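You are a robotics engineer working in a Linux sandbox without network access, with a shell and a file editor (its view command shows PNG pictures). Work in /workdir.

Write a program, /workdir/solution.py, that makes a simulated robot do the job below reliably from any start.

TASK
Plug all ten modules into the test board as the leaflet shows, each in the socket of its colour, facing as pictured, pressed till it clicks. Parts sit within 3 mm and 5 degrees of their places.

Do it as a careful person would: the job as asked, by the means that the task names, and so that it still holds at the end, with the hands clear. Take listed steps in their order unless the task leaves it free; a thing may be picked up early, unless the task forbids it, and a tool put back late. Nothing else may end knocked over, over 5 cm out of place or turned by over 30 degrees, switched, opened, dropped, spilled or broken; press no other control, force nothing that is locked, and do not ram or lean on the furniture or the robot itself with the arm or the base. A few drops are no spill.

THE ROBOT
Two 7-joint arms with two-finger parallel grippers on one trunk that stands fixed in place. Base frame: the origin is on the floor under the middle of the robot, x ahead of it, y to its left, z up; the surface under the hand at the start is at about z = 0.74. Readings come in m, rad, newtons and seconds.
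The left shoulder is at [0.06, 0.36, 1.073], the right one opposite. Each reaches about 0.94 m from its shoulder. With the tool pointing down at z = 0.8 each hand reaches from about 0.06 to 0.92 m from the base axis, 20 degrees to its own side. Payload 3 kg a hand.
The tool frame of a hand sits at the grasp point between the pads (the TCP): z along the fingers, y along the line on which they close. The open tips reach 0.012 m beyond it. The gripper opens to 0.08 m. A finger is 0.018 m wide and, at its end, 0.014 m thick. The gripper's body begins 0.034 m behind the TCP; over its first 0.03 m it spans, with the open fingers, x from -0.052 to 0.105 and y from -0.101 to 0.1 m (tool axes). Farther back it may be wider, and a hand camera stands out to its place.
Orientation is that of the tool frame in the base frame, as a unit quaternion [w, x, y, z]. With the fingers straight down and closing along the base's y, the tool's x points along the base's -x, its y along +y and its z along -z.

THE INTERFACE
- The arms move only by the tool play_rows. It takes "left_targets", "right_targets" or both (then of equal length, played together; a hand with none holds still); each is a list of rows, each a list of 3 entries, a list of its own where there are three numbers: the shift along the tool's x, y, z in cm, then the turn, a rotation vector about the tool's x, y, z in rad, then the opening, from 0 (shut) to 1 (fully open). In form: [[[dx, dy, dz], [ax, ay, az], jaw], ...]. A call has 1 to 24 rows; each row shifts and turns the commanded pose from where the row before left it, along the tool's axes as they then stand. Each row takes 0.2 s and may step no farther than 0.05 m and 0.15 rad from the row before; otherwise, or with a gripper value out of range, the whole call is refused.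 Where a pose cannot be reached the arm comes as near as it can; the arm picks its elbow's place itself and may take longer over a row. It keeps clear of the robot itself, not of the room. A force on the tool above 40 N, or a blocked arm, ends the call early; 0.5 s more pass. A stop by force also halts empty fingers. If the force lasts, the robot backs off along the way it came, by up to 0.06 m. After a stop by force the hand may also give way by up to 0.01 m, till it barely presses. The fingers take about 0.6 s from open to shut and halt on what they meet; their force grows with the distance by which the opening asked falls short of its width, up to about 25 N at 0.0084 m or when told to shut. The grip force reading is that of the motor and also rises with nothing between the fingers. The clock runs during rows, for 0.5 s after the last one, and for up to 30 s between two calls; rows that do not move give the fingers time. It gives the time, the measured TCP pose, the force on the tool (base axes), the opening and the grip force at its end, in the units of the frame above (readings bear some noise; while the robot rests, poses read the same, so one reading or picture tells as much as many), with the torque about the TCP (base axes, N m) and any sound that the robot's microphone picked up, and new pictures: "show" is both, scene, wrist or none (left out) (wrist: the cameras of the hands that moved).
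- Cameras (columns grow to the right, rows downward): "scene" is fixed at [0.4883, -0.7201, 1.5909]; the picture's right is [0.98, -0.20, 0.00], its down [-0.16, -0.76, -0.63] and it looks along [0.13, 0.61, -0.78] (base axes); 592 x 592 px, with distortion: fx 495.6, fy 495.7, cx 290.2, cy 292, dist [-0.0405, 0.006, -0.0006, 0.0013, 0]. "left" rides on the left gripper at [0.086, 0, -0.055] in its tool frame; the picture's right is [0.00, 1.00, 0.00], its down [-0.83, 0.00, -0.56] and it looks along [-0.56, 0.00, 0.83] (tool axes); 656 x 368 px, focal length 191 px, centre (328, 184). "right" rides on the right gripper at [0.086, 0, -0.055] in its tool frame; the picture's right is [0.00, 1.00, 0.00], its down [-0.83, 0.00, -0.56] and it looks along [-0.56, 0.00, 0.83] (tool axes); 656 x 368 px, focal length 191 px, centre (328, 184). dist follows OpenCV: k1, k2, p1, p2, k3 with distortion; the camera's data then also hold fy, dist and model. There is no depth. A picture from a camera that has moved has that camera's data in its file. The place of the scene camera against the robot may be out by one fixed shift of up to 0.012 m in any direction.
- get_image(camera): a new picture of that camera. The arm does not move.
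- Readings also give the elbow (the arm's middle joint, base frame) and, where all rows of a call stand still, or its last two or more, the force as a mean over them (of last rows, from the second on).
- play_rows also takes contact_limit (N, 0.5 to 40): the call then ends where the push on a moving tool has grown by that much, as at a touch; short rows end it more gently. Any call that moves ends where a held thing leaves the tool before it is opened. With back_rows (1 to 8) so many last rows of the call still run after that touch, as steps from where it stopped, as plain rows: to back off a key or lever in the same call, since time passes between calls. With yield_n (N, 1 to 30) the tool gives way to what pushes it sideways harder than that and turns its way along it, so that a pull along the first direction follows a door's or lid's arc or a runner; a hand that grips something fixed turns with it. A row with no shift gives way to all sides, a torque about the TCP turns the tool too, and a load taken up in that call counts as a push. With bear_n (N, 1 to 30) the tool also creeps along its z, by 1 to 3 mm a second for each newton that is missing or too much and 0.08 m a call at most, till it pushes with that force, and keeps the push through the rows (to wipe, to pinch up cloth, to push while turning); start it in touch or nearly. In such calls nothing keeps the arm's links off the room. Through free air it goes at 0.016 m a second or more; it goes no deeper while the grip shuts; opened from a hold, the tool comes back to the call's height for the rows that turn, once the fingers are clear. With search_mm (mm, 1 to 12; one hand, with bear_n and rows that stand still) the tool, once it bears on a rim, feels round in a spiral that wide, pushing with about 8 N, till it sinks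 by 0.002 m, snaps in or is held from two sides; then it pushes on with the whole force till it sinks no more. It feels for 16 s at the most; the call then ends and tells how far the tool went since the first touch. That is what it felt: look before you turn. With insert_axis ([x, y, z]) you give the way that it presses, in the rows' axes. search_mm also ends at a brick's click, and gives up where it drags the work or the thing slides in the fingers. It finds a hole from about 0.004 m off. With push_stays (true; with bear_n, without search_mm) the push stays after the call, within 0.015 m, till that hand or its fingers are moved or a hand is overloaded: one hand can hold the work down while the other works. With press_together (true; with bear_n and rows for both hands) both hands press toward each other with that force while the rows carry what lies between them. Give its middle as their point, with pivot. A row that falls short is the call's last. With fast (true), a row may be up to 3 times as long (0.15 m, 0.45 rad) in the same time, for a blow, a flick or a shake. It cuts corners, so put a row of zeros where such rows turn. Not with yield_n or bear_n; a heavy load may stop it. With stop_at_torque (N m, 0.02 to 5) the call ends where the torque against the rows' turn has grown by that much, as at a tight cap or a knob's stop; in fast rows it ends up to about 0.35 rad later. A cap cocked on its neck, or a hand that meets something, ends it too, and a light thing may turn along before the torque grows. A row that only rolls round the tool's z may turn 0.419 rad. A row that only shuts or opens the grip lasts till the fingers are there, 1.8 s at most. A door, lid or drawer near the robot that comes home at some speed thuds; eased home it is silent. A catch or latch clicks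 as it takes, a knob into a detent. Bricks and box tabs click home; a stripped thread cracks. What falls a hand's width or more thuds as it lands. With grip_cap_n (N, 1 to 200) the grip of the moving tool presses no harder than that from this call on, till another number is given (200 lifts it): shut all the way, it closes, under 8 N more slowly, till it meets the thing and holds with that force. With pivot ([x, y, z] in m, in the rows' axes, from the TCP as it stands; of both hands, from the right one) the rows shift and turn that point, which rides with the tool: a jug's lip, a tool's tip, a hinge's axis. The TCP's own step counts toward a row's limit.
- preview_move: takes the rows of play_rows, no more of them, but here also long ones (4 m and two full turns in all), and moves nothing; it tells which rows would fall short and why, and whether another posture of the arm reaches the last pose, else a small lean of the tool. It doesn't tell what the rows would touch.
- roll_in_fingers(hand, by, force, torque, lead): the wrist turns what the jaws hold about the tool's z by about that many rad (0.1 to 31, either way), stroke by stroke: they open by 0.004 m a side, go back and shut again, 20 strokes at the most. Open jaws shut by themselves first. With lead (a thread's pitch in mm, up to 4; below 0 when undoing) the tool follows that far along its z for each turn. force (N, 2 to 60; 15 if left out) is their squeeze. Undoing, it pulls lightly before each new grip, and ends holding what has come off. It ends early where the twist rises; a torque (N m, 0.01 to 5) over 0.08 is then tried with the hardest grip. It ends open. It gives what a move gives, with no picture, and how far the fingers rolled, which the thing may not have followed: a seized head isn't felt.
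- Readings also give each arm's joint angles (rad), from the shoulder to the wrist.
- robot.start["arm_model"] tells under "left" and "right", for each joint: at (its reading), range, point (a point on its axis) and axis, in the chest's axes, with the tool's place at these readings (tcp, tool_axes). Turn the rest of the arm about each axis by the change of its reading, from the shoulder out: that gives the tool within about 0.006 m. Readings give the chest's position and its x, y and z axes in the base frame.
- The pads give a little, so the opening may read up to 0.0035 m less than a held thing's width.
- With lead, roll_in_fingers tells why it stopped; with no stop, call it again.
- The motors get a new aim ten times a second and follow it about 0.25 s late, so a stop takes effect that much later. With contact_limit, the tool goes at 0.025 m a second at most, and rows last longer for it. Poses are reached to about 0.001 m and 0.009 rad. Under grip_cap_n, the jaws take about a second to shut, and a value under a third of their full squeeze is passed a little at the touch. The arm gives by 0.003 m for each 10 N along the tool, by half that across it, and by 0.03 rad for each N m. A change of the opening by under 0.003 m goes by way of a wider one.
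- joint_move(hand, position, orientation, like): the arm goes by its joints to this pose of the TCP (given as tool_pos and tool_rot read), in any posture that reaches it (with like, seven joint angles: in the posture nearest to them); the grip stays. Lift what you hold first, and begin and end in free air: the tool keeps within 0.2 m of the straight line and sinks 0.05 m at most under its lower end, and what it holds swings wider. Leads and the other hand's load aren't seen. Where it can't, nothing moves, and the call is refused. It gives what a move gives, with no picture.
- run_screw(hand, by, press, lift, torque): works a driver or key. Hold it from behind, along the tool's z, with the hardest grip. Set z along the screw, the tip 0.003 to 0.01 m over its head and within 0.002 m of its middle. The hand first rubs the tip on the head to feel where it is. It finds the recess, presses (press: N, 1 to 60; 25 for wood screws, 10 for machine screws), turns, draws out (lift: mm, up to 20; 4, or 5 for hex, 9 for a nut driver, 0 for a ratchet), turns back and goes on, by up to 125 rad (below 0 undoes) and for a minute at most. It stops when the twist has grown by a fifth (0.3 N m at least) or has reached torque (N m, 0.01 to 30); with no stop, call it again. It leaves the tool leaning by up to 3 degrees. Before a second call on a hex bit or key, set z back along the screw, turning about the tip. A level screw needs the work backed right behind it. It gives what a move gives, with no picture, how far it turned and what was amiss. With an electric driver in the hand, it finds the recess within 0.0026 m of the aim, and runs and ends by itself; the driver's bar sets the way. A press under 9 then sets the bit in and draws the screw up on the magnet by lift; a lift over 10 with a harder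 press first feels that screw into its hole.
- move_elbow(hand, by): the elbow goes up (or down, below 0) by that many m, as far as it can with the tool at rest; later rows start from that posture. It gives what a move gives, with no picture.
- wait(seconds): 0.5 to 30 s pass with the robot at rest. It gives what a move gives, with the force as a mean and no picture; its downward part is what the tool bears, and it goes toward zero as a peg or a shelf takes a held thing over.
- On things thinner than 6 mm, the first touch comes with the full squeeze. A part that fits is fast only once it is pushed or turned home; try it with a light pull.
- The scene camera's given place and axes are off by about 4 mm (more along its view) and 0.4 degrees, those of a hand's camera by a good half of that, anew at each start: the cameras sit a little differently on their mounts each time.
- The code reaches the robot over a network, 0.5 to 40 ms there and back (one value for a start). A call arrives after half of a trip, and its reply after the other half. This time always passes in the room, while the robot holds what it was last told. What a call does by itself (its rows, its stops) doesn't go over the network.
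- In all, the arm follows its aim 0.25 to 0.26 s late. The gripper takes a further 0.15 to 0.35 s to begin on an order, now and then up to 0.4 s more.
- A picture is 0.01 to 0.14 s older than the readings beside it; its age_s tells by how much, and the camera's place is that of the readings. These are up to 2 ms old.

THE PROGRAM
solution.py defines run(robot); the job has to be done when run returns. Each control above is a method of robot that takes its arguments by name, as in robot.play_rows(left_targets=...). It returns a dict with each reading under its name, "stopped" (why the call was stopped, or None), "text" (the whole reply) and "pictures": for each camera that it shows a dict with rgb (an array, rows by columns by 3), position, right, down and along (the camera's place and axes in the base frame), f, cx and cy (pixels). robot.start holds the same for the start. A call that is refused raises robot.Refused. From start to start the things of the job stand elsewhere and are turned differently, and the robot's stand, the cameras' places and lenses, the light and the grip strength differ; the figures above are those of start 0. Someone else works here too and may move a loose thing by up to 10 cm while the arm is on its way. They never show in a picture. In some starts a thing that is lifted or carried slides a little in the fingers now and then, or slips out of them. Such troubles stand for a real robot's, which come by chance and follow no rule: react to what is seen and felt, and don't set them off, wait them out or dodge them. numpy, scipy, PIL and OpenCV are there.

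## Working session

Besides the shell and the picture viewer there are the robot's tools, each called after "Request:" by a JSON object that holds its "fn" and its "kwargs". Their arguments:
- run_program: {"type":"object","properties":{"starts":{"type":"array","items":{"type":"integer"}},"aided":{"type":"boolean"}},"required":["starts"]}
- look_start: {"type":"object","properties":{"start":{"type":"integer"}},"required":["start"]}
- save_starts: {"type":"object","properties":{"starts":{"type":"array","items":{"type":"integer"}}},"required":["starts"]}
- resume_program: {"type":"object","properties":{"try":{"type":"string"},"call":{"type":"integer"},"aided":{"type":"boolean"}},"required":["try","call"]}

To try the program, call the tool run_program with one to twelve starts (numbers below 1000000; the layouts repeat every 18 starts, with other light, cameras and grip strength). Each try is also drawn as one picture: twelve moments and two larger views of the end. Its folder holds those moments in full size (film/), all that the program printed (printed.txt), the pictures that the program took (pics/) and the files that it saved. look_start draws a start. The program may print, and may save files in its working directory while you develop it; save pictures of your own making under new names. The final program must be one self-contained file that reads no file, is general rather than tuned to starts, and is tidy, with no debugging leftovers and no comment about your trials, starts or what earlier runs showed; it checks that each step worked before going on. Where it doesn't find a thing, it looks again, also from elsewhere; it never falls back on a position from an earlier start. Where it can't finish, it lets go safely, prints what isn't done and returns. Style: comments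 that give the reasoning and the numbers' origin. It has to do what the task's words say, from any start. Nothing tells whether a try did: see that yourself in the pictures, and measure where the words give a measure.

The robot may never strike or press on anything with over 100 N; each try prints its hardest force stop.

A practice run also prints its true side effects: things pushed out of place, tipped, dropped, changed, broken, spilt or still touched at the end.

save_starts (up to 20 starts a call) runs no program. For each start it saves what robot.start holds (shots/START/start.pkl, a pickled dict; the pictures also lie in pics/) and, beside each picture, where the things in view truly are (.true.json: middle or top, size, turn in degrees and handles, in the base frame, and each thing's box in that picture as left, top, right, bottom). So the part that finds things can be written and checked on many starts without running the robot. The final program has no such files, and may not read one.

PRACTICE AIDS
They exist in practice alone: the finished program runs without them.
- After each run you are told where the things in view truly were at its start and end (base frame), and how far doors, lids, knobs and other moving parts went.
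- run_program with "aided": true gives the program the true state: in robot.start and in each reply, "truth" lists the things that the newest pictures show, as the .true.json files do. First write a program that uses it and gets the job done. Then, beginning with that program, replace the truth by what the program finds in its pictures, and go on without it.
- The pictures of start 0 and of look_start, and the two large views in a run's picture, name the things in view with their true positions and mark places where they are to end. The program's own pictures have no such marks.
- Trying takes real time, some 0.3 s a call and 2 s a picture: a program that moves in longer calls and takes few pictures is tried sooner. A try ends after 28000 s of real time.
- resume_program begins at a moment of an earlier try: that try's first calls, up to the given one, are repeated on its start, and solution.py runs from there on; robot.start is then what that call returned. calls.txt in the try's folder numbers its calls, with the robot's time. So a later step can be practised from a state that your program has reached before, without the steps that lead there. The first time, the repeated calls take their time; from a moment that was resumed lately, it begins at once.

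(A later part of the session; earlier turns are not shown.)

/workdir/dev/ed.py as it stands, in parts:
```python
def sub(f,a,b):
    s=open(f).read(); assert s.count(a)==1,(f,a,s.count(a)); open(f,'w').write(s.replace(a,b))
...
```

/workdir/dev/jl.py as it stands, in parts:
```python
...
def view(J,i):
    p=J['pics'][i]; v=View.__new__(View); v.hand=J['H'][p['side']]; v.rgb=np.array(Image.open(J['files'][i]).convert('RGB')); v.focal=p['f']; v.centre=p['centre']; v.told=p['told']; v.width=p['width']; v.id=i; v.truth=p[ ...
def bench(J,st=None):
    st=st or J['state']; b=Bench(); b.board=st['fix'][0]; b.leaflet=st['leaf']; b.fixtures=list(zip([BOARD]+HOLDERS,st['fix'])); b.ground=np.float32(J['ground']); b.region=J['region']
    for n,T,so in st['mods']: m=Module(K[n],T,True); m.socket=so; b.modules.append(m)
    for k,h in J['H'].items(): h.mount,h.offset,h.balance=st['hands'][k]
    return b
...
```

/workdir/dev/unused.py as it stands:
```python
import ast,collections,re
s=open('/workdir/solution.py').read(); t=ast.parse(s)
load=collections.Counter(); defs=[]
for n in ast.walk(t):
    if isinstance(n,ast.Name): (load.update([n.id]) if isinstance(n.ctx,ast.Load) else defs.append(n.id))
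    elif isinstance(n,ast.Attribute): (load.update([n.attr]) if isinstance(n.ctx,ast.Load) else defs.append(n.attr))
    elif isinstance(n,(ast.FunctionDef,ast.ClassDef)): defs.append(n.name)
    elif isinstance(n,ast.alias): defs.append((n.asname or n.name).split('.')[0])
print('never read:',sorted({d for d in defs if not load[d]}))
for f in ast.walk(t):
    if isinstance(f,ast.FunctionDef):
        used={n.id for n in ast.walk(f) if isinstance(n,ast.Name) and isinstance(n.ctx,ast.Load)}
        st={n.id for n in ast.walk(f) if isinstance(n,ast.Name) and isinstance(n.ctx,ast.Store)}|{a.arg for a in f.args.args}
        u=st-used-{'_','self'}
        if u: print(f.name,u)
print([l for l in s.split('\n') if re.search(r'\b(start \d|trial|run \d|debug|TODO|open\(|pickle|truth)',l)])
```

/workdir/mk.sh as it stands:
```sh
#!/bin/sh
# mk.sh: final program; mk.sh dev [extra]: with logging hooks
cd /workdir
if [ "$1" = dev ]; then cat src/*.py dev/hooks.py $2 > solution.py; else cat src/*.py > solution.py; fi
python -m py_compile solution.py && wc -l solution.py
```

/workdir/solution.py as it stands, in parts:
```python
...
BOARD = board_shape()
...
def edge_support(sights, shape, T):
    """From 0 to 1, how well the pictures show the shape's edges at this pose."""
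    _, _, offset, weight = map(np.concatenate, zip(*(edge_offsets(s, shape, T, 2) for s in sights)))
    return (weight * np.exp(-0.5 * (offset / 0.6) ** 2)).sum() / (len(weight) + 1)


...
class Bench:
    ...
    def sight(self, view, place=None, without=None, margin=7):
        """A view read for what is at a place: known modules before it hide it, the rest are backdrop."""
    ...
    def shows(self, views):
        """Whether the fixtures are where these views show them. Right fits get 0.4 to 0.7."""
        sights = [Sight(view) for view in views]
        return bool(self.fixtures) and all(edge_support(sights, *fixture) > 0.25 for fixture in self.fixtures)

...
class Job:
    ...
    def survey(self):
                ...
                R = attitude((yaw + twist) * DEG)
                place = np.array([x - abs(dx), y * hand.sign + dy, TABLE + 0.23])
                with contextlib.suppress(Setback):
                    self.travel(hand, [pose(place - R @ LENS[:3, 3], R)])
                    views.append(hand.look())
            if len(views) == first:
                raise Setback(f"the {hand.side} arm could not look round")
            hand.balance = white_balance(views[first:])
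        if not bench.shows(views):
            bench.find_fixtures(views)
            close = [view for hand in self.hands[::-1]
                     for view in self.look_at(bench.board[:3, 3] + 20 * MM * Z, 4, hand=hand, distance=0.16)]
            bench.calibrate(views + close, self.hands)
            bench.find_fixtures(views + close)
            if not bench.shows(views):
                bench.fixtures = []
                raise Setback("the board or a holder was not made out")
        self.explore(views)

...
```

```bash
cd /workdir; cat src/a_geometry.py src/b_models.py src/d_hand.py
```

```text
"""Plugs ten modules into the test board, in the order and facing that the leaflet shows.

The hand cameras survey the table, and models of the board, the holders and the modules are fitted
to their pictures. A module is plugged in one go if it can be gripped from above; otherwise it is
first stood upright on the open mat. Each grip is checked by its width, each insertion by the
latch's click, and the whole board by a last look. After a setback the robot looks again.
"""
import collections
import contextlib
import functools
import itertools

import cv2
import numpy as np
from scipy import ndimage
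from scipy.spatial import ConvexHull
from scipy.spatial.transform import Rotation

MM = 1e-3
DEG = np.pi / 180
X, Y, Z = np.eye(3)
TABLE = 0.740  # height of the mat, as felt with the finger tips


# ------------------------------------------------------------------ geometry

def turn(vector):
    """Rotation matrix (or matrices) of a rotation vector."""
    return Rotation.from_rotvec(vector).as_matrix()


def turn_vector(matrix):
    return Rotation.from_matrix(matrix).as_rotvec()


def unit(v):
    return v / np.maximum(np.linalg.norm(v, axis=-1, keepdims=True), 1e-12)


def pose(position=(0, 0, 0), rotation=np.eye(3)):
    """A 4 x 4 pose; broadcasts over leading axes."""
    position, rotation = np.asarray(position, float), np.asarray(rotation)
    T = np.zeros(np.broadcast_shapes(position.shape[:-1], rotation.shape[:-2]) + (4, 4))
    T[..., :3, :3], T[..., :3, 3], T[..., 3, 3] = rotation, position, 1
    return T


def inverse(T):
    return np.linalg.inv(T)


def carry(T, points):
    """The points (n x 3) moved by the pose or poses T."""
    return points @ np.swapaxes(T[..., :3, :3], -1, -2) + T[..., None, :3, 3]


def angle_between(A, B):
    """The angle of the turn that leads from one pose to the other."""
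    return np.arccos(np.clip(((A[..., :3, :3] * B[..., :3, :3]).sum((-1, -2)) - 1) / 2, -1, 1))


def spread(n):
    """n directions spread evenly over the sphere (Fibonacci spiral)."""
    z = 1 - (2 * np.arange(n) + 1) / n
    a = np.arange(n) * np.pi * (3 - 5 ** 0.5)
    return np.stack([np.sqrt(1 - z * z) * np.cos(a), np.sqrt(1 - z * z) * np.sin(a), z], 1)


class Solid:
    """A convex piece of one paint, given by its corners in mm."""

    def __init__(self, paint, corners):
        self.paint = paint
        hull = ConvexHull(np.asarray(corners, float) * MM)
        self.corners = hull.points[hull.vertices]
        self.triangles, self.facing = hull.points[hull.simplices], hull.equations[:, :3]
        _, first = np.unique(np.round(self.facing, 4) + 0.0, axis=0, return_index=True)
        self.planes = hull.equations[first]
        self.edges = [(*np.delete(self.triangles[i], k, 0), self.facing[i], self.facing[j])
                      for i, around in enumerate(hull.neighbors) for k, j in enumerate(around)
                      if i < j and self.facing[i] @ self.facing[j] < 0.9999]


def box(paint, xs, ys, zs, bevel=0.0):
    """A box; a single number for a side means that length, centred on zero."""
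    spans = np.array([(-s / 2, s / 2) if np.isscalar(s) else s for s in (xs, ys, zs)], float)
    middle, half = spans.mean(1), np.ptp(spans, axis=1) / 2
    return Solid(paint, [middle + np.array(sign) * (half - bevel * (1 - axis))
                         for sign in itertools.product((-1, 1), repeat=3) for axis in np.eye(3)])


def prism(paint, outline, zs):
    return Solid(paint, [(x, y, z) for x, y in outline for z in zs])


def disc(paint, x, y, radius, zs, sides=12):
    a = (np.arange(sides) + 0.5) * 2 * np.pi / sides
    return prism(paint, zip(x + radius * np.cos(a), y + radius * np.sin(a)), zs)


def trapezoid(paint, front, back, depth, zs, x=0.0, y=0.0):
    return prism(paint, [(x + s * w / 2, y + d / 2) for s in (-1, 1)
                         for w, d in ((front, -depth), (back, depth))], zs)


class Shape:
    """Solids that move together, with points sampled along their edges."""

    def __init__(self, solids, step=1.0 * MM):
        self.solids = solids
        self.corners = np.vstack([s.corners for s in solids])
        self.planes = np.vstack([s.planes for s in solids]).astype(np.float32)
        self.first = np.cumsum([0] + [len(s.planes) for s in solids[:-1]])
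        rows = []
        for k, solid in enumerate(solids):
            for a, b, left, right in solid.edges:
                length = np.linalg.norm(b - a)
                n = int(length / step + 0.7)
                rows += [(*(a + (b - a) * (i + 0.5) / n), *(b - a) / length, *left, *right, k)
                         for i in range(n)]
        rows = np.array(rows)
        # An edge buried in, or running on flush into, a solid of the same paint shows nothing.
        paints = np.array([s.paint for s in solids])
        owner = rows[:, 12].astype(int)
        twins = (paints[owner, None] == paints) & (owner[:, None] != np.arange(len(solids)))
        rows = rows[~(twins & (self.gaps(rows[:, :3]) < 0.01 * MM)).any(1)]
        self.points, self.tangents, self.left, self.right = np.split(rows[:, :12], 4, axis=1)
        self.owner = rows[:, 12].astype(int)
        self.sharp = (self.left * self.right).sum(1) < 0.45

    def gaps(self, points):
        """About how far each point lies outside each solid (below zero: inside)."""
        heights = points.astype(np.float32) @ self.planes[:, :3].T + self.planes[:, 3]
        return np.maximum.reduceat(heights, self.first, axis=-1)

    def entries(self, starts, rays, shrink=0.0):
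        """Where, in ray lengths, each ray enters each solid; infinite where it misses."""
        heights = starts.astype(np.float32) @ self.planes[:, :3].T + (self.planes[:, 3] + shrink)
        slopes = rays.astype(np.float32) @ self.planes[:, :3].T
        slopes[slopes == 0] = 1e-12
        t = -heights / slopes
        enter = np.maximum.reduceat(np.where(slopes < 0, t, 0), self.first, axis=-1)
        leave = np.minimum.reduceat(np.where(slopes > 0, t, np.inf), self.first, axis=-1)
        return np.where(enter < leave, enter, np.inf)

    def hides(self, points, eye):
        """Whether the shape stands between each point and the eye."""
        return self.entries(points, eye - points, 0.02 * MM).min(-1) < 1

    def outline(self, eye):
        """Indices of the edge points that show from the eye: rims and sharp creases."""
        sight = eye - self.points
        left, right = (sight * self.left).sum(1) > 0, (sight * self.right).sum(1) > 0
        index = np.nonzero((left != right) | (left & self.sharp))[0]
        return index[~self.hides(self.points[index], eye)]


# -------------------------------------------------------------------- models
# Sizes are in mm, measured by fitting edges to hand camera pictures. A module's frame lies in
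# the middle of its pin's foot, and when it is plugged its axes are the board's: x to the
# right, y away from the robot. Pins and sockets are trapezoids with the wide side in front.

def wire_loop():
    """The red loop on the power plug: five bends of a wire 4 mm thick."""
    bends = [(25, 0)] + [(29.6, a) for a in np.radians([0, 45, 90, 135, 180])] + [(25, np.pi)]
    u = np.radians(np.arange(22.5, 360, 45))
    radius = 4.5 + 2 * np.cos(u)
    rings = [np.stack([radius * np.cos(a), 2 * np.sin(u), z + radius * np.sin(a)], 1)
             for z, a in bends]
    return [Solid("red", np.vstack(pair)) for pair in zip(rings, rings[1:])]


class Kind:
    """A kind of module: its looks, the part that can be gripped and its sockets."""

    def __init__(self, name, pin, body, sockets, housing, solids):
        self.name, self.pin, self.sockets, self.housing = name, pin, sockets, housing
        self.shape = Shape([trapezoid("pin", *pin, (0, 9))] + solids)
        self.hull = self.shape.corners[ConvexHull(self.shape.corners).vertices]
        self.paints = sorted({solid.paint for solid in self.shape.solids})
        width, depth, bottom, top = body
        self.body = np.array([[-width / 2, -depth / 2, bottom], [width / 2, depth / 2, top]]) * MM
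        self.middle = self.body.mean(0)


# In the leaflet's order. The features stand where the leaflet has them.
KINDS = [
    Kind("blue", (22, 18, 5), (30, 12, 9, 36), [(-80, 42), (-40, 42), (40, 42), (80, 42)],
         (27.7, 12.3),
         [box("black", 30, 12, (9, 11)), box("black", 30, (1, 2.6), (11, 36)),
          box("blue", 28, (-6, 1), (13, 35))]
         + [box("black", (x - 2.8, x + 2.8), (2.6, 5), (z - 3.5, z + 3.5))
            for x in (-9, 0, 9) for z in (19, 29)]),
    Kind("black", (9, 6, 6), (13.2, 13.2, 12, 36), [(0, 42)], (15.4, 13.6),
         [box("black", 16, 14, (9, 12)), disc("black", 0, 0, 6.6, (12, 35.5)),
          disc("white", 0, 0, 5.2, (35.5, 36)), box("stripe", 3.6, (-6.7, -6), (14, 34))]),
    Kind("teal", (27, 23.5, 8), (36, 36, 9, 28), [(0, -22.3)], (33.7, 14.1),
         [box("teal", 36, 36, (9, 28), 1.5), box("white", 6.3, (-6.4, 1.6), (28, 28.2)),
          prism("white", [(-8, 1.6), (8, 1.6), (0, 12)], (28, 28.2))]
         + [disc("black", x, y, 1.8, (28, 28.2), 8) for x in (-13.2, 13.2) for y in (-13.2, 13.2)]),
    Kind("beige", (14, 10, 7), (26, 26, 9, 22), [(-68, -3.6)], (19.9, 13.3),
         [box("metal", 26, 26, (9, 16)), box("beige", 24, 24, (16, 22), 0.7),
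          box("white", 17, 17, (22, 22.1)), disc("metal", 0, -2.6, 1.3, (22.1, 22.5), 8)]),
    Kind("purple", (18, 14.5, 6.8), (32, 22, 9, 24), [(68, -3.7)], (24.4, 13.7),
         [box("purple", 32, 22, (9, 20)), disc("gold", 11.3, 0, 3, (20, 24))]
         + [box("purple", (-16, 6), (y - 0.8, y + 0.8), (20, 24)) for y in np.linspace(-10, 10, 7)]),
    Kind("white", (17, 13.5, 4.8), (28, 14, 9, 24), [(-68, -46.3)], (24, 11),
         [box("white", 28, 14, (9, 24), 1), disc("gold", 9.5, 0, 2.4, (24, 26.5), 6),
          disc("black", 9.5, 0, 1.5, (26.5, 37), 8)]),
    Kind("yellow", (14.5, 11, 8), (21, 12, 9, 25), [(68, -46.3)], (21.2, 14.6),
         [box("yellow", 21, 12, (9, 25), 1)] + wire_loop()),
]

SEAT, RIM = 16.3 * MM, 24.6 * MM  # over the table: a plugged module's foot, a socket's rim


def board_shape():
    solids = [box("steel", 243, 163.4, (0, 5.8)), box("green", 200, 136, (14.4, 16))]
    for kind in KINDS:
        (w, d), (front, back, depth) = kind.housing, kind.pin
        for x, y in kind.sockets:
            solids += [box(kind.name, (x - w / 2, x + w / 2), (y - d / 2, y + d / 2), (16, 24.6)),
                       trapezoid("hole", front + 0.5, back + 0.4, depth + 0.4, (24.6, 24.7), x, y)]
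    return Shape(solids, 2 * MM)


def holder_shape(size, pockets):
    solids = [box("grey", *size, (0, 6))]
    for x, y, w, d in pockets:
        solids += [box(paint, (x - w / 2 + wall, x + w / 2 - wall), (y - d / 2 + wall, y + d / 2 - wall), zs)
                   for paint, wall, zs in (("pocket", 0, (6, 16)), ("hole", 3, (16, 16.1)))]
    return Shape(solids, 2 * MM)


BOARD = board_shape()
HOLDERS = [  # the larger one first, since the smaller one would also fit on it
    holder_shape((180, 250), [(-50, 75, 21.5, 14.5), (45, 95, 13.5, 16.5), (-50, -5, 24.5, 12.5),
                              (45, 5, 15.5, 34.5), (-50, -85, 14.5, 25.5), (45, -85, 22, 15.5)]),
    holder_shape((175, 180), [(-42.5, 45, 29.5, 12.5), (42.5, 45, 12.5, 29.5),
                              (-42.5, -45, 12.5, 29.5), (42.5, -45, 29.5, 12.5)]),
]
# The leaflet leans back by 30 degrees; its frame lies under the middle of its lower edge.
LEAFLET = Shape([Solid("paper", [(x, y, z) for x in (-210, 210)
                                 for y, z in ((0, 0), (0, 5), (150, 265), (193, 0))])], 5 * MM)


# The hand camera in the tool's frame; its axes are the picture's right, down and along.
LENS = pose((0.086, 0, -0.055), turn(-34 * DEG * Y) @ turn(90 * DEG * Z))


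@functools.lru_cache(None)
def hand_shape(inner, outer):
    """The hand with its fingers anywhere between two openings (mm), in the tool's frame."""
    solids = [Solid("hand", [(x, y, z) for y in (-101, 101)
                             for x, z in ((-32, -34), (32, -34), (-52, -42), (-52, -90), (45, -90))]),
              Solid("hand", [(x, y, z) for y in (-25, 25)
                             for x, z in ((30, -40), (70, -46), (99, -51), (106, -64), (30, -100))]),
              disc("hand", 0, 0, 62, (-260, -90), 8)]
    for side in (-1, 1):
        near, far = side * inner / 2, side * (outer / 2 + 14.5)
        solids += [box("hand", 18.4, sorted((near, far)), (-6, 12.3)),
                   Solid("hand", [(s * x, y, z) for s in (-1, 1) for x, y, z in (
                       (9.5, near + side * 9, -4), (9.5, far, -4),
                       (13, near + side * 9, -34), (13, far + side * 18, -34))])]
    return Shape(solids, 3 * MM)


# ---------------------------------------------------------------------- arms

DOWN = np.diag([-1.0, 1.0, -1.0])  # the tool pointing down, its camera on the robot's side
SPAN = 0.719  # from the shoulder to the wrist of an outstretched arm
OPEN = 80  # mm
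TOUCH = 3.0  # N; well over the force reading's noise, and too little to harm anything
PULL = 6  # N; a light pull, which a latch holds
PUSH = 25  # N; the stiffest latches need about this much
PRESS = 32  # N; for those that need more, yet well under the 40 at which the arm stops


class Setback(Exception):
    """A step did not go as planned; look again and plan anew."""


def attitude(yaw, lean=(0, 0, 0)):
    return turn(lean) @ turn(np.multiply.outer(yaw, Z)) @ DOWN


def lean_angle(T):
    return np.arccos(np.clip(-T[..., 2, 2], -1, 1))


def near_angle(angle, to):
    return (angle - to + np.pi) % (2 * np.pi) - np.pi + to


def square_to(v, axis):
    """The direction of what is left of v square to the axis."""
    return unit(v - axis * (v * axis).sum(-1, keepdims=True))


def raised(T, by):
    return pose(T[..., :3, 3] + np.multiply.outer(by, Z), T[..., :3, :3])


def glide(stations):
    """Poses through stations (place, lean, yaw), easing at each, within the limits of a row."""
    steps = [stations[0]]
    for a, b in zip(stations, stations[1:]):
        d = b - a
        rows = max(np.linalg.norm(d[:3]) / 0.04, (np.linalg.norm(d[3:6]) + abs(d[6])) / 0.14)
        t = np.linspace(0, 1, 1 + int(np.ceil(1.5 * rows)))[1:]  # easing peaks at 1.5 times the mean
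        steps += list(a + np.outer(t * t * (3 - 2 * t), d))
    steps = np.array(steps)
    return pose(steps[:, :3], attitude(steps[:, 6], steps[:, 3:6]))


class Hand:
    """One arm with its gripper and camera."""

    def __init__(self, robot, side):
        self.robot, self.side, self.reply = robot, side, robot.start
        self.sign = 1 if side == "left" else -1
        model = robot.start["arm_model"][side]
        self.shoulder = np.add(robot.start["chest position"], model["point"][0])
        self.mid_roll = np.mean(model["range"][6])
        # Home is far enough out for the upper arm to lean forward. Where it leans back, the
        # shoulder tends to spin round and swing the elbow out toward the wall.
        self.home = pose((0.62, 0.42 * self.sign, 1.0), DOWN)
        # Calibration: how the camera really sits, the readings' offset, the colour gains.
        self.mount, self.offset, self.balance = np.eye(4), np.zeros(3), np.ones(3)
        self.opening = OPEN
        self.load = None  # the module that it holds
        self.grip = None  # the tool's pose in that module's frame
        self.clicked = False  # whether a latch has been heard

    def read(self, name):
        return np.array(self.reply[f"{self.side}_{name}"])

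    @property
    def pose(self):
        rotation = Rotation.from_quat(np.roll(self.read("tool_rot"), -1))
        return pose(self.read("tool_pos") + self.offset, rotation.as_matrix())

    def empty(self):
        return self.read("gripper_width") < 2 * MM

    def look(self):
        return View(self, self.robot.get_image(camera=self.side)["pictures"][self.side])

    def wrist(self, T):
        """The wrist's place at these poses, and about how the last joint would stand.

        From the arm model: the wrist lies 207 mm up the tool and 88 mm to the shoulder's side.
        """
        x, z = T[..., :3, 0], T[..., :3, 2]
        top = T[..., :3, 3] - 0.207 * z
        side = square_to(self.shoulder - top, z)
        roll = self.sign * np.arctan2((np.cross(x, side) * z).sum(-1), (x * side).sum(-1))
        return top + 0.088 * side, near_angle(roll, self.mid_roll)

    def strain(self, T):
        """Zero for easy poses, about one at the arm's limits, infinite beyond them.

        From the arm model: upper arm and forearm are 327 and 393 mm long, the forearm's axis dips
        by 0.21 rad more than its line, and the last joint turns 2.86 rad either way. Where the
        tool comes into line with that axis, the wrist may turn over and wedge itself.
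        """
        wrist, roll = self.wrist(T)
        arm, z = wrist - self.shoulder, T[..., :3, 2]
        span = np.linalg.norm(arm, axis=-1)
        cosine = (span ** 2 + 0.393 ** 2 - 0.327 ** 2) / (2 * span * 0.393)
        dip = np.arcsin(-arm[..., 2] / span) + np.arccos(np.minimum(cosine, 1)) + 0.21
        bend = np.arctan2(-z[..., 2], (z * unit(arm * (1, 1, 0))).sum(-1)) - dip
        twist = abs(roll - self.mid_roll)
        strain = (np.clip(1 - (SPAN - span) / 0.04, 0, None) + np.clip((twist - 2.0) / 0.6, 0, None)
                  + np.clip(abs(bend - 0.9) - 0.6, 0, None) * 3)
        beyond = (span > SPAN) | (twist > 2.8) | (bend < -0.4) | (self.sign * T[..., 1, 3] < -0.22)
        return np.where(beyond, np.inf, strain)

    def station(self, T, roll=None):
        """A pose as place, lean and yaw, with the yaw wound the way that the wrist can turn."""
        lean = unit(np.cross(-Z, T[:3, 2])) * lean_angle(T)
        flat = turn(-lean) @ T[:3, :3] @ DOWN
        wrist, likely = self.wrist(T)
        x, y, _ = wrist - self.shoulder
        wound = np.arctan2(y, x) + self.sign * (likely if roll is None else roll)
        return np.r_[T[:3, 3], lean, near_angle(np.arctan2(flat[1, 0], flat[0, 0]), wound)]

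    def here(self):
        return self.station(self.pose, self.read("joint angles")[6])

    def rows(self, poses):
        poses = np.array([self.pose, *poses])
        return [[(step[:3, 3] * 100).tolist(), turn_vector(step[:3, :3]).tolist(), self.opening / OPEN]
                for step in inverse(poses[:-1]) @ poses[1:]]

    def can_follow(self, *paths):
        """Asks the robot whether the arm can follow these paths, one after the other."""
        poses = [T for path in paths
                 for T in path[np.linspace(0, len(path) - 1, 1 + 24 // len(paths))[1:].astype(int)]]
        try:
            reply = self.robot.preview_move(**{self.side + "_targets": self.rows(poses)})
        except self.robot.Refused:
            return False
        return "every row is in reach" in reply["text"]

    def play(self, poses=(), rest=3, **options):
        """Runs through the poses, then rests for some rows. Tells why it stopped, if it did."""
        rows = self.rows(poses) + [[[0, 0, 0], [0, 0, 0], self.opening / OPEN]] * rest
        for first in range(0, len(rows), 24):
            self.reply = self.robot.play_rows(**{self.side + "_targets": rows[first:first + 24]}, **options)
            self.clicked |= "snap" in self.reply["text"]
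            if self.load and self.empty():
                raise Setback(f"the {self.load.kind.name} module has left the fingers")
            if self.reply["stopped"]:
                return self.reply["stopped"]
        return None

    def set_opening(self, mm):
        self.opening = mm
        self.play()

    def feel_to(self, goal, limit=TOUCH):
        """Goes slowly and straight to the goal. Tells whether it got there without a touch."""
        start, end = self.here(), self.station(goal)
        end[6] = near_angle(end[6], start[6])
        return not self.play(glide([start, end]), contact_limit=limit)

    def settle(self, goal):
        """Feels its way to the goal, or to a touch. Tells how far off it has stayed.

        The arm stops up to 2 mm beside its aim; further moves take that out.
        """
        for _ in range(4):
            off = np.linalg.norm(self.pose[:3, 3] - goal[:3, 3])
            if off < 0.6 * MM and angle_between(self.pose, goal) < 0.45 * DEG or not self.feel_to(goal):
                break
        return np.linalg.norm(self.pose[:3, 3] - goal[:3, 3])

    def push_in(self, search):
        """Feels so many mm round for a hole below and pushes into it. Tells whether it clicked."""
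        self.clicked = False
        self.play(rest=8, bear_n=PUSH, search_mm=search, insert_axis=(-self.pose[2, :3]).tolist())
        self.bear(PRESS, until_click=True)
        self.bear(PUSH, most=2 * MM)  # a latch takes up to 4 degrees askew; this seats it squarely
        self.bear(0)
        return self.clicked

    def pull_out(self):
        self.bear(-PRESS)
        self.bear(0)

    def bear(self, force, most=9 * MM, until_click=False):
        """Brings the downward push to this force in small steps, going so far at the most.

        The arm gives by 0.7 mm a newton, and by a third of that outward. Unless this is taken
        back, half of the push goes sideways and tilts or jams the pin.
        """
        start = self.pose[:3, 3]
        slant = Z + 0.3 * unit((start - self.shoulder) * (1, 1, 0))
        for _ in range(14):
            felt = self.read("contact_force")
            if abs(felt[2] - force) < 2 or abs(self.pose[2, 3] - start[2]) > most or until_click and self.clicked:
                break
            step = slant * np.clip(0.6 * (felt[2] - force), -4, 4) + 0.3 * felt * (1, 1, 0)
            self.play([pose(step * MM) @ self.pose], rest=2)

    def straighten(self, beyond):
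        """Unwinds a shoulder or forearm that has spun by more than that; else it runs into its limits.

        The tool swings on the way, so it first goes up and back from the leaflet. It ends at home.
        """
        joints = self.read("joint angles")
        if abs(joints[[2, 4]]).max() > beyond or joints[5] < 0:
            start = self.here()
            self.play(glide([start, np.r_[min(start[0], self.home[0, 3]), start[1], self.home[2, 3], start[3:]]]))
            with contextlib.suppress(self.robot.Refused):
                self.reply = self.robot.joint_move(hand=self.side, position=self.home[:3, 3].tolist(),
                                                   orientation=[0, 0, 1, 0], like=[0, 0.1, 0, 2.1, 0, 0.9, 0])
```

```bash
cd /workdir; cat src/e_plan.py; cat dev/t_cal2.py; cat dev/ed.py
```

```text
# ------------------------------------------------------------------ clearance

ORIGIN = GRID[0, 0] * (1, 1, 0)  # of the height maps; they cover the grid in cells of 1 mm
CRUISE = 70 * MM  # over the table; plugged modules stand 53 mm high
WRIST = 60 * MM * spread(400)[200:]  # the underside of the wrist's housing


def stamp(heights, shape, T):
    """Raises a height map to the shape's top."""
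    corners = (carry(T, shape.corners) - ORIGIN)[:, :2] / MM
    (i0, j0), (i1, j1) = np.clip([corners.min(0), corners.max(0) + 1], 0, heights.shape).astype(int)
    cells = np.stack(np.meshgrid(np.arange(i0, i1), np.arange(j0, j1), [0], indexing="ij"), -1)
    starts = carry(inverse(T), ORIGIN + cells.reshape(-1, 3) * MM + (TABLE + 1) * Z)
    tops = 1 - shape.entries(starts, -T[2:3, :3]).min(1).reshape(cells.shape[:2])
    heights[i0:i1, j0:j1] = np.maximum(heights[i0:i1, j0:j1], tops)


def surface_points(solids, step):
    """Points about a step apart all over the solids, with their corners."""
    points = []
    for triangle in np.concatenate([solid.triangles for solid in solids]):
        n = int(2 * np.linalg.norm(np.ptp(triangle, axis=0)) / step) + 1
        points += list(np.array([(i, j, n - i - j) for i in range(n + 1) for j in range(n + 1 - i)]) @ triangle / n)
    _, kept = np.unique(np.round(np.array(points) / step), axis=0, return_index=True)
    return np.vstack([solid.corners for solid in solids] + [np.array(points)[kept]])


@functools.lru_cache(None)
def finger_points(inner, outer):
    return surface_points(hand_shape(inner, outer).solids[3:], 4 * MM)


BODY_POINTS = surface_points(hand_shape(OPEN, OPEN).solids[:3], 11 * MM)


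def headroom(heights, P, points):
    """How far the points, at each of the poses P, stay above a height map."""
    parts = []
    for part in np.array_split(np.float32(P), 1 + len(P) // 1000):
        world = carry(part, np.float32(points))
        under = sample(heights, (world - np.float32(ORIGIN))[..., 1::-1] * 1000, cv2.INTER_NEAREST)
        parts.append((world[..., 2] - TABLE - under).min(-1))
    return np.concatenate(parts)


class Relief:
    """The heights of everything on the table, widened by what the poses may be off.

    A hand that is clear of a height map can also come and go straight up and down.
    """

    def __init__(self, ground, things=()):
        heights = ground.copy()
        for shape, T in things:
            stamp(heights, shape, T)
        self.tight, self.roomy = (cv2.dilate(heights, round_brush(mm)) for mm in (2, 7))

    def squeeze(self, hand, P, inner, outer):
        """A cost for how closely the hand passes things at these poses; infinite if it touches."""
        fingers = finger_points(inner, outer)
        cost, tips = np.full(len(P), np.inf), headroom(self.tight, P, fingers)
        free = tips > 0.3 * MM
        P = P[free]
        body = np.minimum(headroom(self.roomy, P, BODY_POINTS),
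                          headroom(self.roomy, pose(hand.wrist(P)[0]), WRIST))
        cost[free] = (np.clip(1 - tips[free] / (3 * MM), 0, None) + np.clip(1 - body / (10 * MM), 0, None)
                      + 0.6 * (headroom(self.roomy, P, fingers) < 0) + np.where(body > 0.5 * MM, 0, np.inf))
        return cost


def aloft(hand, P, height=CRUISE, slide=10 * MM):
    """The poses, raised where the hand or its load would hang lower than that over the table.

    The load may have slid down in the fingers.
    """
    lowest = carry(P, hand_shape(0, OPEN).corners)[..., 2].min(-1)
    if hand.load:
        lowest = np.minimum(lowest, carry(P @ inverse(hand.grip), hand.load.kind.hull)[..., 2].min(-1) - slide)
    return raised(P, np.maximum(TABLE + height - lowest, 0))


def route(hand, relief, start, goal):
    """A path from a station to above the goal at a safe height, or None.

    Where the leaflet is in the way of a turning hand, or the arm is too short for it, the hand
    comes back toward the robot to turn.
    """
    ends = [start, hand.station(goal)]
    for height, pull in itertools.product((CRUISE, CRUISE + 0.04), (0, 0.06, 0.12, 0.2)):
        a, b = (np.r_[aloft(hand, glide([end])[0], height)[:3, 3], end[3:]] for end in ends)
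        via = [end - np.r_[unit((end[:3] - hand.shoulder) * (1, 1, 0)) * pull, 0, 0, 0, 0] for end in (a, b)]
        across = aloft(hand, glide([a, *via, b]), height)
        spare = SPAN - np.linalg.norm(hand.wrist(across)[0] - hand.shoulder, axis=-1)
        if spare[1:].min(initial=1) > 0 and np.isfinite(relief.squeeze(hand, across[1:], 0, OPEN)).all():
            return np.concatenate([glide([start, a]), across[1:]])
    return None


def cheapest(cost, P, count=5):
    """Indices of the cheapest poses, leaving out those that are turned much like an earlier one."""
    cost = cost.copy()
    for _ in range(count):
        if np.isfinite(cost).any():
            k = cost.argmin()
            yield k
            cost[angle_between(P, P[k]) < 14 * DEG] = np.inf


def shortlist(cost, count):
    """Indices of at most so many of the lowest finite costs."""
    return np.argsort(cost)[:min(count, np.isfinite(cost).sum())]


# ------------------------------------------------------------------ the bench

class Module:
    """A module that has been found; sure tells whether its facing is beyond doubt."""

    def __init__(self, kind, T, sure):
        self.kind, self.pose, self.sure = kind, T, sure
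        self.socket = None  # once it is plugged
        self.checked = False  # whether it has been looked at since then
        self.judged = False  # whether it has been decided if it must be moved early
        self.moved = False  # whether the robot has put it where it is

    @property
    def middle(self):
        return carry(self.pose, self.kind.middle[None])[0]


class Bench:
    """What is known of the things on the table."""

    def __init__(self):
        self.board = self.leaflet = self.region = None
        self.fixtures, self.modules = [], []
        self.ground = np.zeros(np.multiply(GRID.shape[:2], round(CELL / MM)), np.float32)

    def seat(self, socket):
        """The pose of a module that is plugged into this socket."""
        return self.board @ pose((socket[0] * MM, socket[1] * MM, SEAT))

    def loose(self, kind=None):
        return [m for m in self.modules if m.socket is None and kind in (None, m.kind)]

    def plugged(self):
        return [m for m in self.modules if m.socket]

    def vacant(self, kind):
        return [s for s in kind.sockets if all(m.socket != s for m in self.modules)]

    def missing(self):
        return [kind for kind in KINDS if len(self.loose(kind)) < len(self.vacant(kind))]

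    def knows(self, middle):
        return any(np.linalg.norm(module.middle - middle) < 10 * MM for module in self.modules)

    def in_socket(self, module):
        return any(np.linalg.norm((self.seat(socket) - module.pose)[:3, 3]) < 7 * MM for socket in module.kind.sockets)

    def relief(self, without=None, filled=()):
        """The relief without one module, and with more sockets (kind, socket) taken as filled."""
        return Relief(self.ground, [(m.kind.shape, m.pose) for m in self.modules if m is not without]
                      + [(kind.shape, self.seat(socket)) for kind, socket in filled])

    def sight(self, view, place=None, without=None, margin=7):
        """A view read for what is at a place: known modules before it hide it, the rest are backdrop."""
        reach = np.inf if place is None else np.linalg.norm(place - view.eye)
        before, behind = [(LEAFLET, self.leaflet)], list(self.fixtures)
        for module in self.modules:
            if module is not without:
                near = np.linalg.norm(module.middle - view.eye) < reach
                (before if near else behind).append((module.kind.shape, module.pose))
        return Sight(view, behind, before, margin)

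    def shows(self, views):
        """Whether the fixtures are where these views show them. Right fits get 0.4 to 0.7."""
        sights = [Sight(view) for view in views]
        return bool(self.fixtures) and all(edge_support(sights, *fixture) > 0.25 for fixture in self.fixtures)

    def find_fixtures(self, views):
        """Finds the mat, the leaflet, the board and the holders in the views of a survey."""
        sights = [Sight(view) for view in views]
        mat, self.leaflet = find_mat(sights), find_leaflet(sights)
        free = mat & ~in_rectangle(GRID, self.leaflet, (-400, 400), (0, 400))
        green = [np.clip(s.odds("green") - np.maximum(s.odds("grey"), 0), 0, None) for s in sights]
        self.board = find_plate(sights, from_above(sights, green, 16 * MM) * free, BOARD, BOARD.solids[1])
        for module in self.plugged():
            module.pose = self.seat(module.socket)
        self.fixtures = [(BOARD, self.board)]
        grey = from_above(sights, [s.odds("grey") for s in sights], 6 * MM)
        for holder in HOLDERS:
            free &= ~covered(*self.fixtures[-1])
            self.fixtures.append((holder, find_plate(sights, np.where(free, grey, -1), holder, holder.solids[0])))
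        self.map_out(sights, mat)

    def calibrate(self, views, hands):
        """Fits the cameras' mounts and the hands' offsets so that all views agree on the board.

        A camera may sit 10 mm off along its view, which is more than one fit can bridge. So each
        is first fitted by itself from three depths, and keeps what suits its views best.
        """
        sights, reaches = [Sight(view) for view in views], (8, 6, 5, 4, 3, 3, 2, 2, 1.5, 1.5)
        for hand in hands:
            own, fits = [sight for sight in sights if sight.view.hand is hand], []
            for depth in (-8, 0, 8):
                hand.mount, hand.offset = pose(depth * MM * Z), np.zeros(3)
                board = fit_edges(own, BOARD, self.board, FLAT, reaches, [hand])
                fits.append((edge_support(own, BOARD, board), hand.mount))
            hand.mount, hand.offset = max(fits, key=lambda fit: fit[0])[1], np.zeros(3)
        self.board = fit_edges(sights, BOARD, self.board, FLAT, 3 * reaches, hands)

    def map_out(self, sights, mat):
        """Maps the heights of all but the modules, and the region where modules can lie.

        Anything broad that is not known, like the stock bin, counts as 100 mm high, and all
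        beside and behind the mat as a wall.
        """
        known = np.any([covered(*thing) for thing in self.fixtures + [(LEAFLET, self.leaflet)]], 0)
        strange = from_above(sights, [ODD + 4 - s.likelihood("mat") for s in sights], 0) > 0
        clutter = ndimage.binary_opening(strange & ~grown(known, 12), round_brush(10))
        heights = np.where(mat, 0.1 * clutter, 0.5) * (GRID[..., 0] > 0.36)
        reach = np.hypot(GRID[..., 0] - 0.06, abs(GRID[..., 1]) - 0.36) < 0.92  # from the shoulders
        self.region = (ndimage.binary_erosion(mat & ~clutter, round_brush(12)) & reach
                       & ~covered(LEAFLET, self.leaflet))
        self.ground = cv2.resize(np.float32(heights), self.ground.shape[::-1], interpolation=cv2.INTER_NEAREST)
        stamp(self.ground, LEAFLET, self.leaflet @ pose((0, -10 * MM, 0)))  # its pose is the least sure
        for shape, T in self.fixtures:
            stamp(self.ground, shape, T)

    def rest(self, kind, T):
        """The pose, put exactly upright if it nearly is and the module leans on nothing."""
        tilt = np.arccos(np.clip(T[2, 2], -1, 1))
        upright = T @ pose(kind.middle) @ pose(rotation=turn(unit(np.cross(Z, T[2, :3])) * tilt)) @ pose(-kind.middle)
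        levels = TABLE + np.array([0, 6, 16]) * MM  # the mat, a plate, the board or a pocket's rim
        gaps = levels - upright[2, 3]
        if tilt > 8 * DEG or abs(gaps).min() > 2 * MM:
            return T
        upright = raised(upright, gaps[abs(gaps).argmin()])
        body = kind.shape.points[kind.shape.points[:, 2] > 8.9 * MM]
        return upright if tilt < 3 * DEG or headroom(self.relief().tight, upright[None], body) > 0 else T


# ------------------------------------------------------------------- planning

Plan = collections.namedtuple("Plan", "cost hand module grip width opening socket")

PAD = np.array([(x, 0, z) for x in range(-8, 9, 2) for z in range(-5, 12, 2)]) * MM  # 4 mm2 each
MOST_LEAN = 66 * DEG  # beyond this the wrist comes too near the table
RELEASE = 6  # mm by which the fingers open to let go
# How a module may be put down, and at what cost: upright, or on a side on the way to that.
STANCES = [(0, np.eye(3))] + [(8, turn(s * axis * np.pi / 2)) for s in (-1, 1) for axis in (X, Y)]


def held_width(kind, axis):
    """The width in mm that the fingers close on across the module's x or y (0, 1)."""
    return round(2 * kind.body[1, axis] / MM)


def square(G):
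    """Whether grips close across the module's x or y; only then does it keep its pose in them."""
    return abs(G[..., :2, 1]).max(-1) > 0.9999


@functools.lru_cache(None)
def grips(kind, axis):
    """The ways to hold a module across its x or y (0, 1): tool poses in the module's frame,
    the pads' area of contact in mm2, and how far its middle lies beside the pin's axis."""
    beside, height, pitch = (a.ravel() for a in np.meshgrid(
        np.arange(-24, 25, 2) * MM, np.arange(2, 45, 2) * MM, np.arange(-180, 180, 5) * DEG))
    G = pose(np.stack([beside, 0 * beside, height], 1), DOWN @ turn(np.outer(pitch, Y)))
    x, _, z = np.moveaxis(carry(np.float32(G), np.float32(PAD)), -1, 0)
    touch = (abs(x) < kind.body[1, 1 - axis]) & (kind.body[0, 2] < z) & (z < kind.body[1, 2])
    area = 4 * touch.sum(1)
    offset = abs((x * touch).sum(1)) * 4 / np.maximum(area, 1)
    G, area, offset = (a[area >= 40] for a in (G, area, offset))
    G = np.concatenate([pose(rotation=turn(Z * np.pi * (half + (1 - axis) / 2))) @ G for half in (0, 1)])
    fits = carry(inverse(G), kind.hull)[..., 2].min(1) > -31 * MM  # the palm is 34 mm up
    return G[fits], np.tile(area, 2)[fits], np.tile(offset, 2)[fits]


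def pinches(module):
    """Grips that close level on whatever of the module comes between the pads, near its middle:
    tool poses in the module's frame, widths (mm), and costs for how likely it is to twist out."""
    points = carry(module.pose, surface_points(module.kind.shape.solids, 2 * MM)) - module.middle
    shifts = np.array([(x, 0, -z) for x in range(-6, 7, 3) for z in range(2, 15, 3)]) * MM
    found = []
    for yaw, pitch in itertools.product(np.arange(0, 360, 10) * DEG, np.arange(-36, 37, 18) * DEG):
        R = attitude(yaw) @ turn(pitch * Y)
        for shift in shifts:
            local = points @ R - shift
            local = local[(abs(local[:, 0]) < 9 * MM) & (local[:, 2] < 12 * MM)]
            if len(local) > len(points) / 5:
                low, high = local[:, 1].min(), local[:, 1].max()
                a, b = (local[abs(local[:, 1] - side) < 1.5 * MM].mean(0) for side in (low, high))
                cost = 6 * np.hypot(*(a - b)[::2]) / (high - low) + 0.15 * np.linalg.norm(shift) / MM
                found.append((pose(module.middle + R @ (shift + Y * (low + high) / 2), R), (high - low) / MM, cost))
    P, widths, costs = map(np.array, zip(*found))
    return inverse(module.pose) @ P, 2 * np.int32(np.ceil(widths / 2)), costs


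def stood(kind, R):
    """The module's pose when it rests on the table in this rotation, its middle over the origin."""
    return pose(-(R @ kind.middle) * (1, 1, 0) + (TABLE - (kind.hull @ R[2]).min()) * Z, R)


def stance_costs(kind, G):
    """For each stance and grip, the cost of putting the module down so on the open mat.

    The last stance is the last resort: anyhow, with the tool straight down.
    """
    corners, costs = hand_shape(0, OPEN).corners, []
    for cost, R in STANCES:
        P = stood(kind, R) @ G
        room = (P[:, 2, :3] @ corners.T).min(1) + P[:, 2, 3] - TABLE
        cost = cost + (lean_angle(P) / (50 * DEG)) ** 2 + np.clip(1 - room / (6 * MM), 0, None)
        costs.append(np.where((room > 1 * MM) & (lean_angle(P) < MOST_LEAN) & square(G), cost, np.inf))
    return np.array(costs + [np.full(len(G), 16)])


class Planner:
    """Chooses where to look from, how to grip and where to put down, by adding up costs."""

    def __init__(self, bench, hands):
        self.bench, self.hands = bench, hands
        self.failed = []  # tool poses at which a grip went wrong

    def pick_costs(self, hand, relief, module, G, width, cost):
        """Adds the cost of picking the module up to each grip's, and gives the openings (mm).

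        The fingers pass 8 mm to each side of the module, or 4 mm where there is no room.
        """
        P = module.pose @ G
        cost = cost + hand.strain(P) + (lean_angle(P) / (40 * DEG)) ** 2
        for T in self.failed:
            cost += 2 * ((angle_between(P, T) < 20 * DEG) & (np.linalg.norm(P[:, :3, 3] - T[:3, 3], axis=1) < 0.01))
        corners = hand_shape(width, width + 8).corners
        cost[headroom(relief.tight, P, corners) < 0] = np.inf
        best, squeeze = shortlist(cost, 1500), np.full((2, len(G)), np.inf)
        squeeze[0, best] = relief.squeeze(hand, P[best], width, width + 16)
        squeeze[1, best] = relief.squeeze(hand, P[best], width, width + 8) + 0.3
        return cost + squeeze.min(0), width + 16 - 8 * squeeze.argmin(0)

    def plug_plans(self, module, sockets, filled=()):
        """Ways to take the module straight into one of the sockets, once others are filled.

        To bear the push, the pads must hold it well, right over its pin and nearly from above.
        The yellow plug has the stiffest latch, and would tip if held by its narrow sides.
        """
        kind, relief, plans = module.kind, self.bench.relief(module), []
        later = self.bench.relief(module, filled) if filled else relief
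        over = np.array([raised(self.bench.seat(socket), RIM - SEAT + 1 * MM) for socket in sockets])
        sockets = list(itertools.compress(sockets, headroom(relief.tight, over, kind.shape.points) > 0))
        for hand, axis in itertools.product(self.hands, (1,) if kind.name == "yellow" else (0, 1)):
            G, area, offset = grips(kind, axis)
            firm = (area >= 110) & (offset < 2.5 * MM) & (lean_angle(G) < 31 * DEG)
            G, width = G[firm], held_width(kind, axis)
            cost = 150 / area[firm] + 0.2 * offset[firm] / MM + (lean_angle(G) / (20 * DEG)) ** 2
            cost, opening = self.pick_costs(hand, later, module, G, width, cost)
            for socket in sockets:
                P = self.bench.seat(socket) @ G
                total = cost + hand.strain(P) + 0.05 * abs(hand.wrist(P)[1] - hand.wrist(module.pose @ G)[1])
                best = np.isfinite(total)
                # The module may slide 2 mm up between the pads under the push.
                total[best] += relief.squeeze(hand, raised(P[best], -2 * MM), width, width + RELEASE)
                plans += [Plan(total[k], hand, module, G[k], width, opening[k], socket)
                          for k in cheapest(total, P, 3)]
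        return plans

    def lift_plans(self, module, relief, G, width, cost):
        """The best of these grips for each hand."""
        for hand in self.hands if len(G) else ():
            total, opening = self.pick_costs(hand, relief, module, G, width, cost)
            yield from (Plan(total[k], hand, module, G[k], width, opening[k], None) for k in cheapest(total, G))

    def move_plans(self, module):
        """Ways to take the module to the open mat, upright if that can be done in one go."""
        relief, plans = self.bench.relief(module), []
        for axis in (0, 1):
            G, area, offset = grips(module.kind, axis)
            cost = 150 / area + 0.03 * offset / MM + stance_costs(module.kind, G).min(0)
            usable = lean_angle(module.pose @ G) < MOST_LEAN
            plans += self.lift_plans(module, relief, G[usable], held_width(module.kind, axis), cost[usable])
        return plans

    def pinch_plans(self, module):
        """Ways to take the module there anyhow, for when its flat sides cannot be got at."""
        relief, (G, widths, cost) = self.bench.relief(module), pinches(module)
        return [plan for width in np.unique(widths).tolist()
                for plan in self.lift_plans(module, relief, G[widths == width], width, cost[widths == width])]

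    def berths(self, hand):
        """Poses at which to put down what the hand holds, best first.

        They lie well away from other things and near the middle that both hands reach. An
        upright module is turned like the board, so that the wrist can follow from there to the
        socket; one on its side is turned so that it is easiest to stand up next.
        """
        kind, relief = hand.load.kind, self.bench.relief()
        stances = [R for _, R in STANCES] + [DOWN @ hand.grip[:3, :3].T]
        stance = stood(kind, stances[stance_costs(kind, hand.grip[None]).argmin()])
        stance = aloft(hand, stance @ hand.grip, 0, 0) @ inverse(hand.grip)
        room = cv2.distanceTransform(np.uint8(relief.tight < 1 * MM), cv2.DIST_L2, 5)[::4, ::4] * MM
        usable = (self.bench.region & (room > 45 * MM) & (GRID[..., 0] > 0.38))[::5, ::5]
        spots, room = GRID[::5, ::5][usable] * (1, 1, 0), room[::5, ::5][usable]
        yaws = np.arange(-180, 180, 15) * DEG
        T = pose(spots[:, None], turn(np.outer(yaws, Z)) @ self.bench.board[:3, :3]) @ stance
        cost = (4 * np.linalg.norm(spots - (0.52, 0, 0), axis=1) + np.clip(1 - room / 0.08, 0, None))[:, None]
        lying = stance[2, 2] < 0.9
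        T, cost = T.reshape(-1, 4, 4), (cost + 0.15 * abs(yaws) * (not lying)).ravel()
        cost += hand.strain(T @ hand.grip)
        width = round(float(hand.read("gripper_width")) / MM)
        best = shortlist(cost, 3000)
        T, cost = T[best], cost[best] + relief.squeeze(hand, raised(T[best], 1 * MM) @ hand.grip, width, width + 16)
        best = list(cheapest(cost, T, len(yaws)))
        for k in best if lying else ():
            cost[k] += min([plan.cost for plan in self.move_plans(Module(kind, T[k], True))], default=20)
        return [T[k] for k in sorted(best, key=cost.__getitem__)]

    def viewpoints(self, hand, relief, target, views, distance):
        """Tool poses, best first, that show the target from other sides than the views do."""
        leans = [(0, 0, 0)] + [(lean * np.cos(a), lean * np.sin(a), 0)
                               for lean in (20 * DEG, 40 * DEG) for a in np.arange(8) * np.pi / 4]
        R = np.concatenate([attitude(np.arange(24) * 15 * DEG, lean) for lean in leans])
        sides = np.array([(np.sin(z) * np.cos(a), np.sin(z) * np.sin(a), np.cos(z))
                          for z in np.radians([25, 40, 52]) for a in np.arange(12) * 30 * DEG])
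        seen = -sides @ (R @ LENS[:3, :3])  # the target's direction in the camera's frame
        row = seen[..., 1] / seen[..., 2]
        i, j = np.nonzero((seen[..., 2] > 0.7) & (-0.65 < row) & (row < 0.12))  # above the fingers
        R, sides, centred = R[i], sides[j], seen[i, j, 2]
        P = pose(target + sides * distance - R @ LENS[:3, 3], R)
        back = (aloft(hand, P)[:, 2, 3] - P[:, 2, 3]) / sides[:, 2]
        P[:, :3, 3] += sides * back[:, None]
        rays = pose(target, np.eye(3) * sides[:, None])
        hidden = headroom(relief.tight, rays, np.outer(np.arange(30, 150, 4) * MM, (1, 1, 1))) < 0
        cost = (hand.strain(P) + 0.15 * abs(hand.wrist(P)[1] - hand.read("joint angles")[6]) + 0.6 * lean_angle(P)
                + 1 - centred + 10 * back + abs(sides[:, 2] - 0.77) + 1.5 * hidden
                + 0.1 * DICE.random(len(P)))  # so that looking again does not repeat a mistake
        for view in views:
            cost += 2 * np.clip(sides @ unit(view.eye - target), 0, 1) ** 3
        best = shortlist(cost, 600)
        P, cost = P[best], cost[best] + 2 * relief.squeeze(hand, raised(P[best], -10 * MM), 0, OPEN)
        return [P[k] for k in cheapest(cost, P, 8)]
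from t_cal import *
rng=np.random.default_rng(int(sys.argv[1]))
for run in sys.argv[2:]:
    L,hands=load0(run); S=[Sight(v) for v in L]
    def go():
        for h in hands: h.mount,h.offset=np.eye(4),np.zeros(3)
        b=Bench(); b.find_fixtures(L[:14]); t=time.process_time(); b.calibrate(L,hands); t=time.process_time()-t; b.find_fixtures(L)
        return [round(float(edge_support([s for s in S[14:] if s.view.hand is h],BOARD,b.board)),2) for h in hands],[round(float(edge_support(S[:14],*f)),2) for f in b.fixtures],b.board[:2,3].round(4).tolist(),round(t)
    print(run,'plain',go(),[((h.mount[:3,3]/MM).round(1).tolist(),(h.offset/MM).round(1).tolist()) for h in hands],flush=True)
    true={h:h.mount for h in hands}; told=[v.told for v in L]
    for rep in range(3):
        E={h:pose(np.r_[rng.normal(size=2)*2.5,rng.choice([-1,1])*rng.uniform(4,14)]*MM,turn(rng.normal(size=3)*0.35*DEG)) for h in hands}
        for v,t in zip(L,told): v.told=t@true[v.hand]@inverse(E[v.hand])
        r=go(); print('   err',[(E[h][:3,3]/MM).round(0).tolist() for h in hands],r,'left over',[round(float(np.linalg.norm((h.mount-E[h])[:3,3])/MM),1) for h in hands],flush=True)
def sub(f,a,b):
    s=open(f).read(); assert s.count(a)==1,(f,a,s.count(a)); open(f,'w').write(s.replace(a,b))
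def cut(f,a,b,new=''):
    s=open(f).read(); assert s.count(a)==1,(f,a,s.count(a)); i=s.index(a); j=s.index(b,i) if b else len(s); open(f,'w').write(s[:i]+new+s[j:])
a,b,c,d,e,f=['/workdir/src/'+n for n in('a_geometry.py','b_models.py','c_vision.py','d_hand.py','e_plan.py','f_job.py')]; h='/workdir/dev/hooks.py'
```

```bash
cd /workdir/dev; python - <<'E'
from ed import *
sub(f,'''            if not bench.shows(views):
                bench.fixtures = []
''','''            # A doubtful calibration is worth two more tries; after that it is better than none.
            if not (bench.shows(views) and (self.surveys > 2 or bench.calibrated(close, self.hands))):
                bench.fixtures = []
''')
sub(e,'''    def map_out(self, sights, mat):
''','''    def calibrated(self, close, hands):
        """Whether each hand's close views bear the board out. A right calibration gets over 0.45."""
        return all(edge_support([self.sight(view) for view in close if view.hand is hand], BOARD, self.board) > 0.37
                   for hand in hands)

    def map_out(self, sights, mat):
''')
E
cd ..; ./mk.sh; python dev/unused.py; cp solution.py dev/final_v3.py
```

```text
1897 solution.py
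never read: ['_', '__init__', 'run']
[]
## Ctx 3
Pulling on a latched module lifts it ~1 mm each time; modules latch tilted if inserted tilted -> press_home with shut tips. Yellow has ribs on both faces (only the pin tells facing). Hand offsets (~1.3 mm between hands) are real.
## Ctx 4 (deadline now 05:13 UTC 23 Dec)
Vertical push => 12-17 N sideways; slant 0.3 inward cancels (Hand.bear). resume_program drifts (relative rows) - useless. Home moved to (0.62,0.42,1.0).
Run 018: slips frequent (7 in 8 starts); phantom white on board (200); black in its socket not believed (207,208).
```

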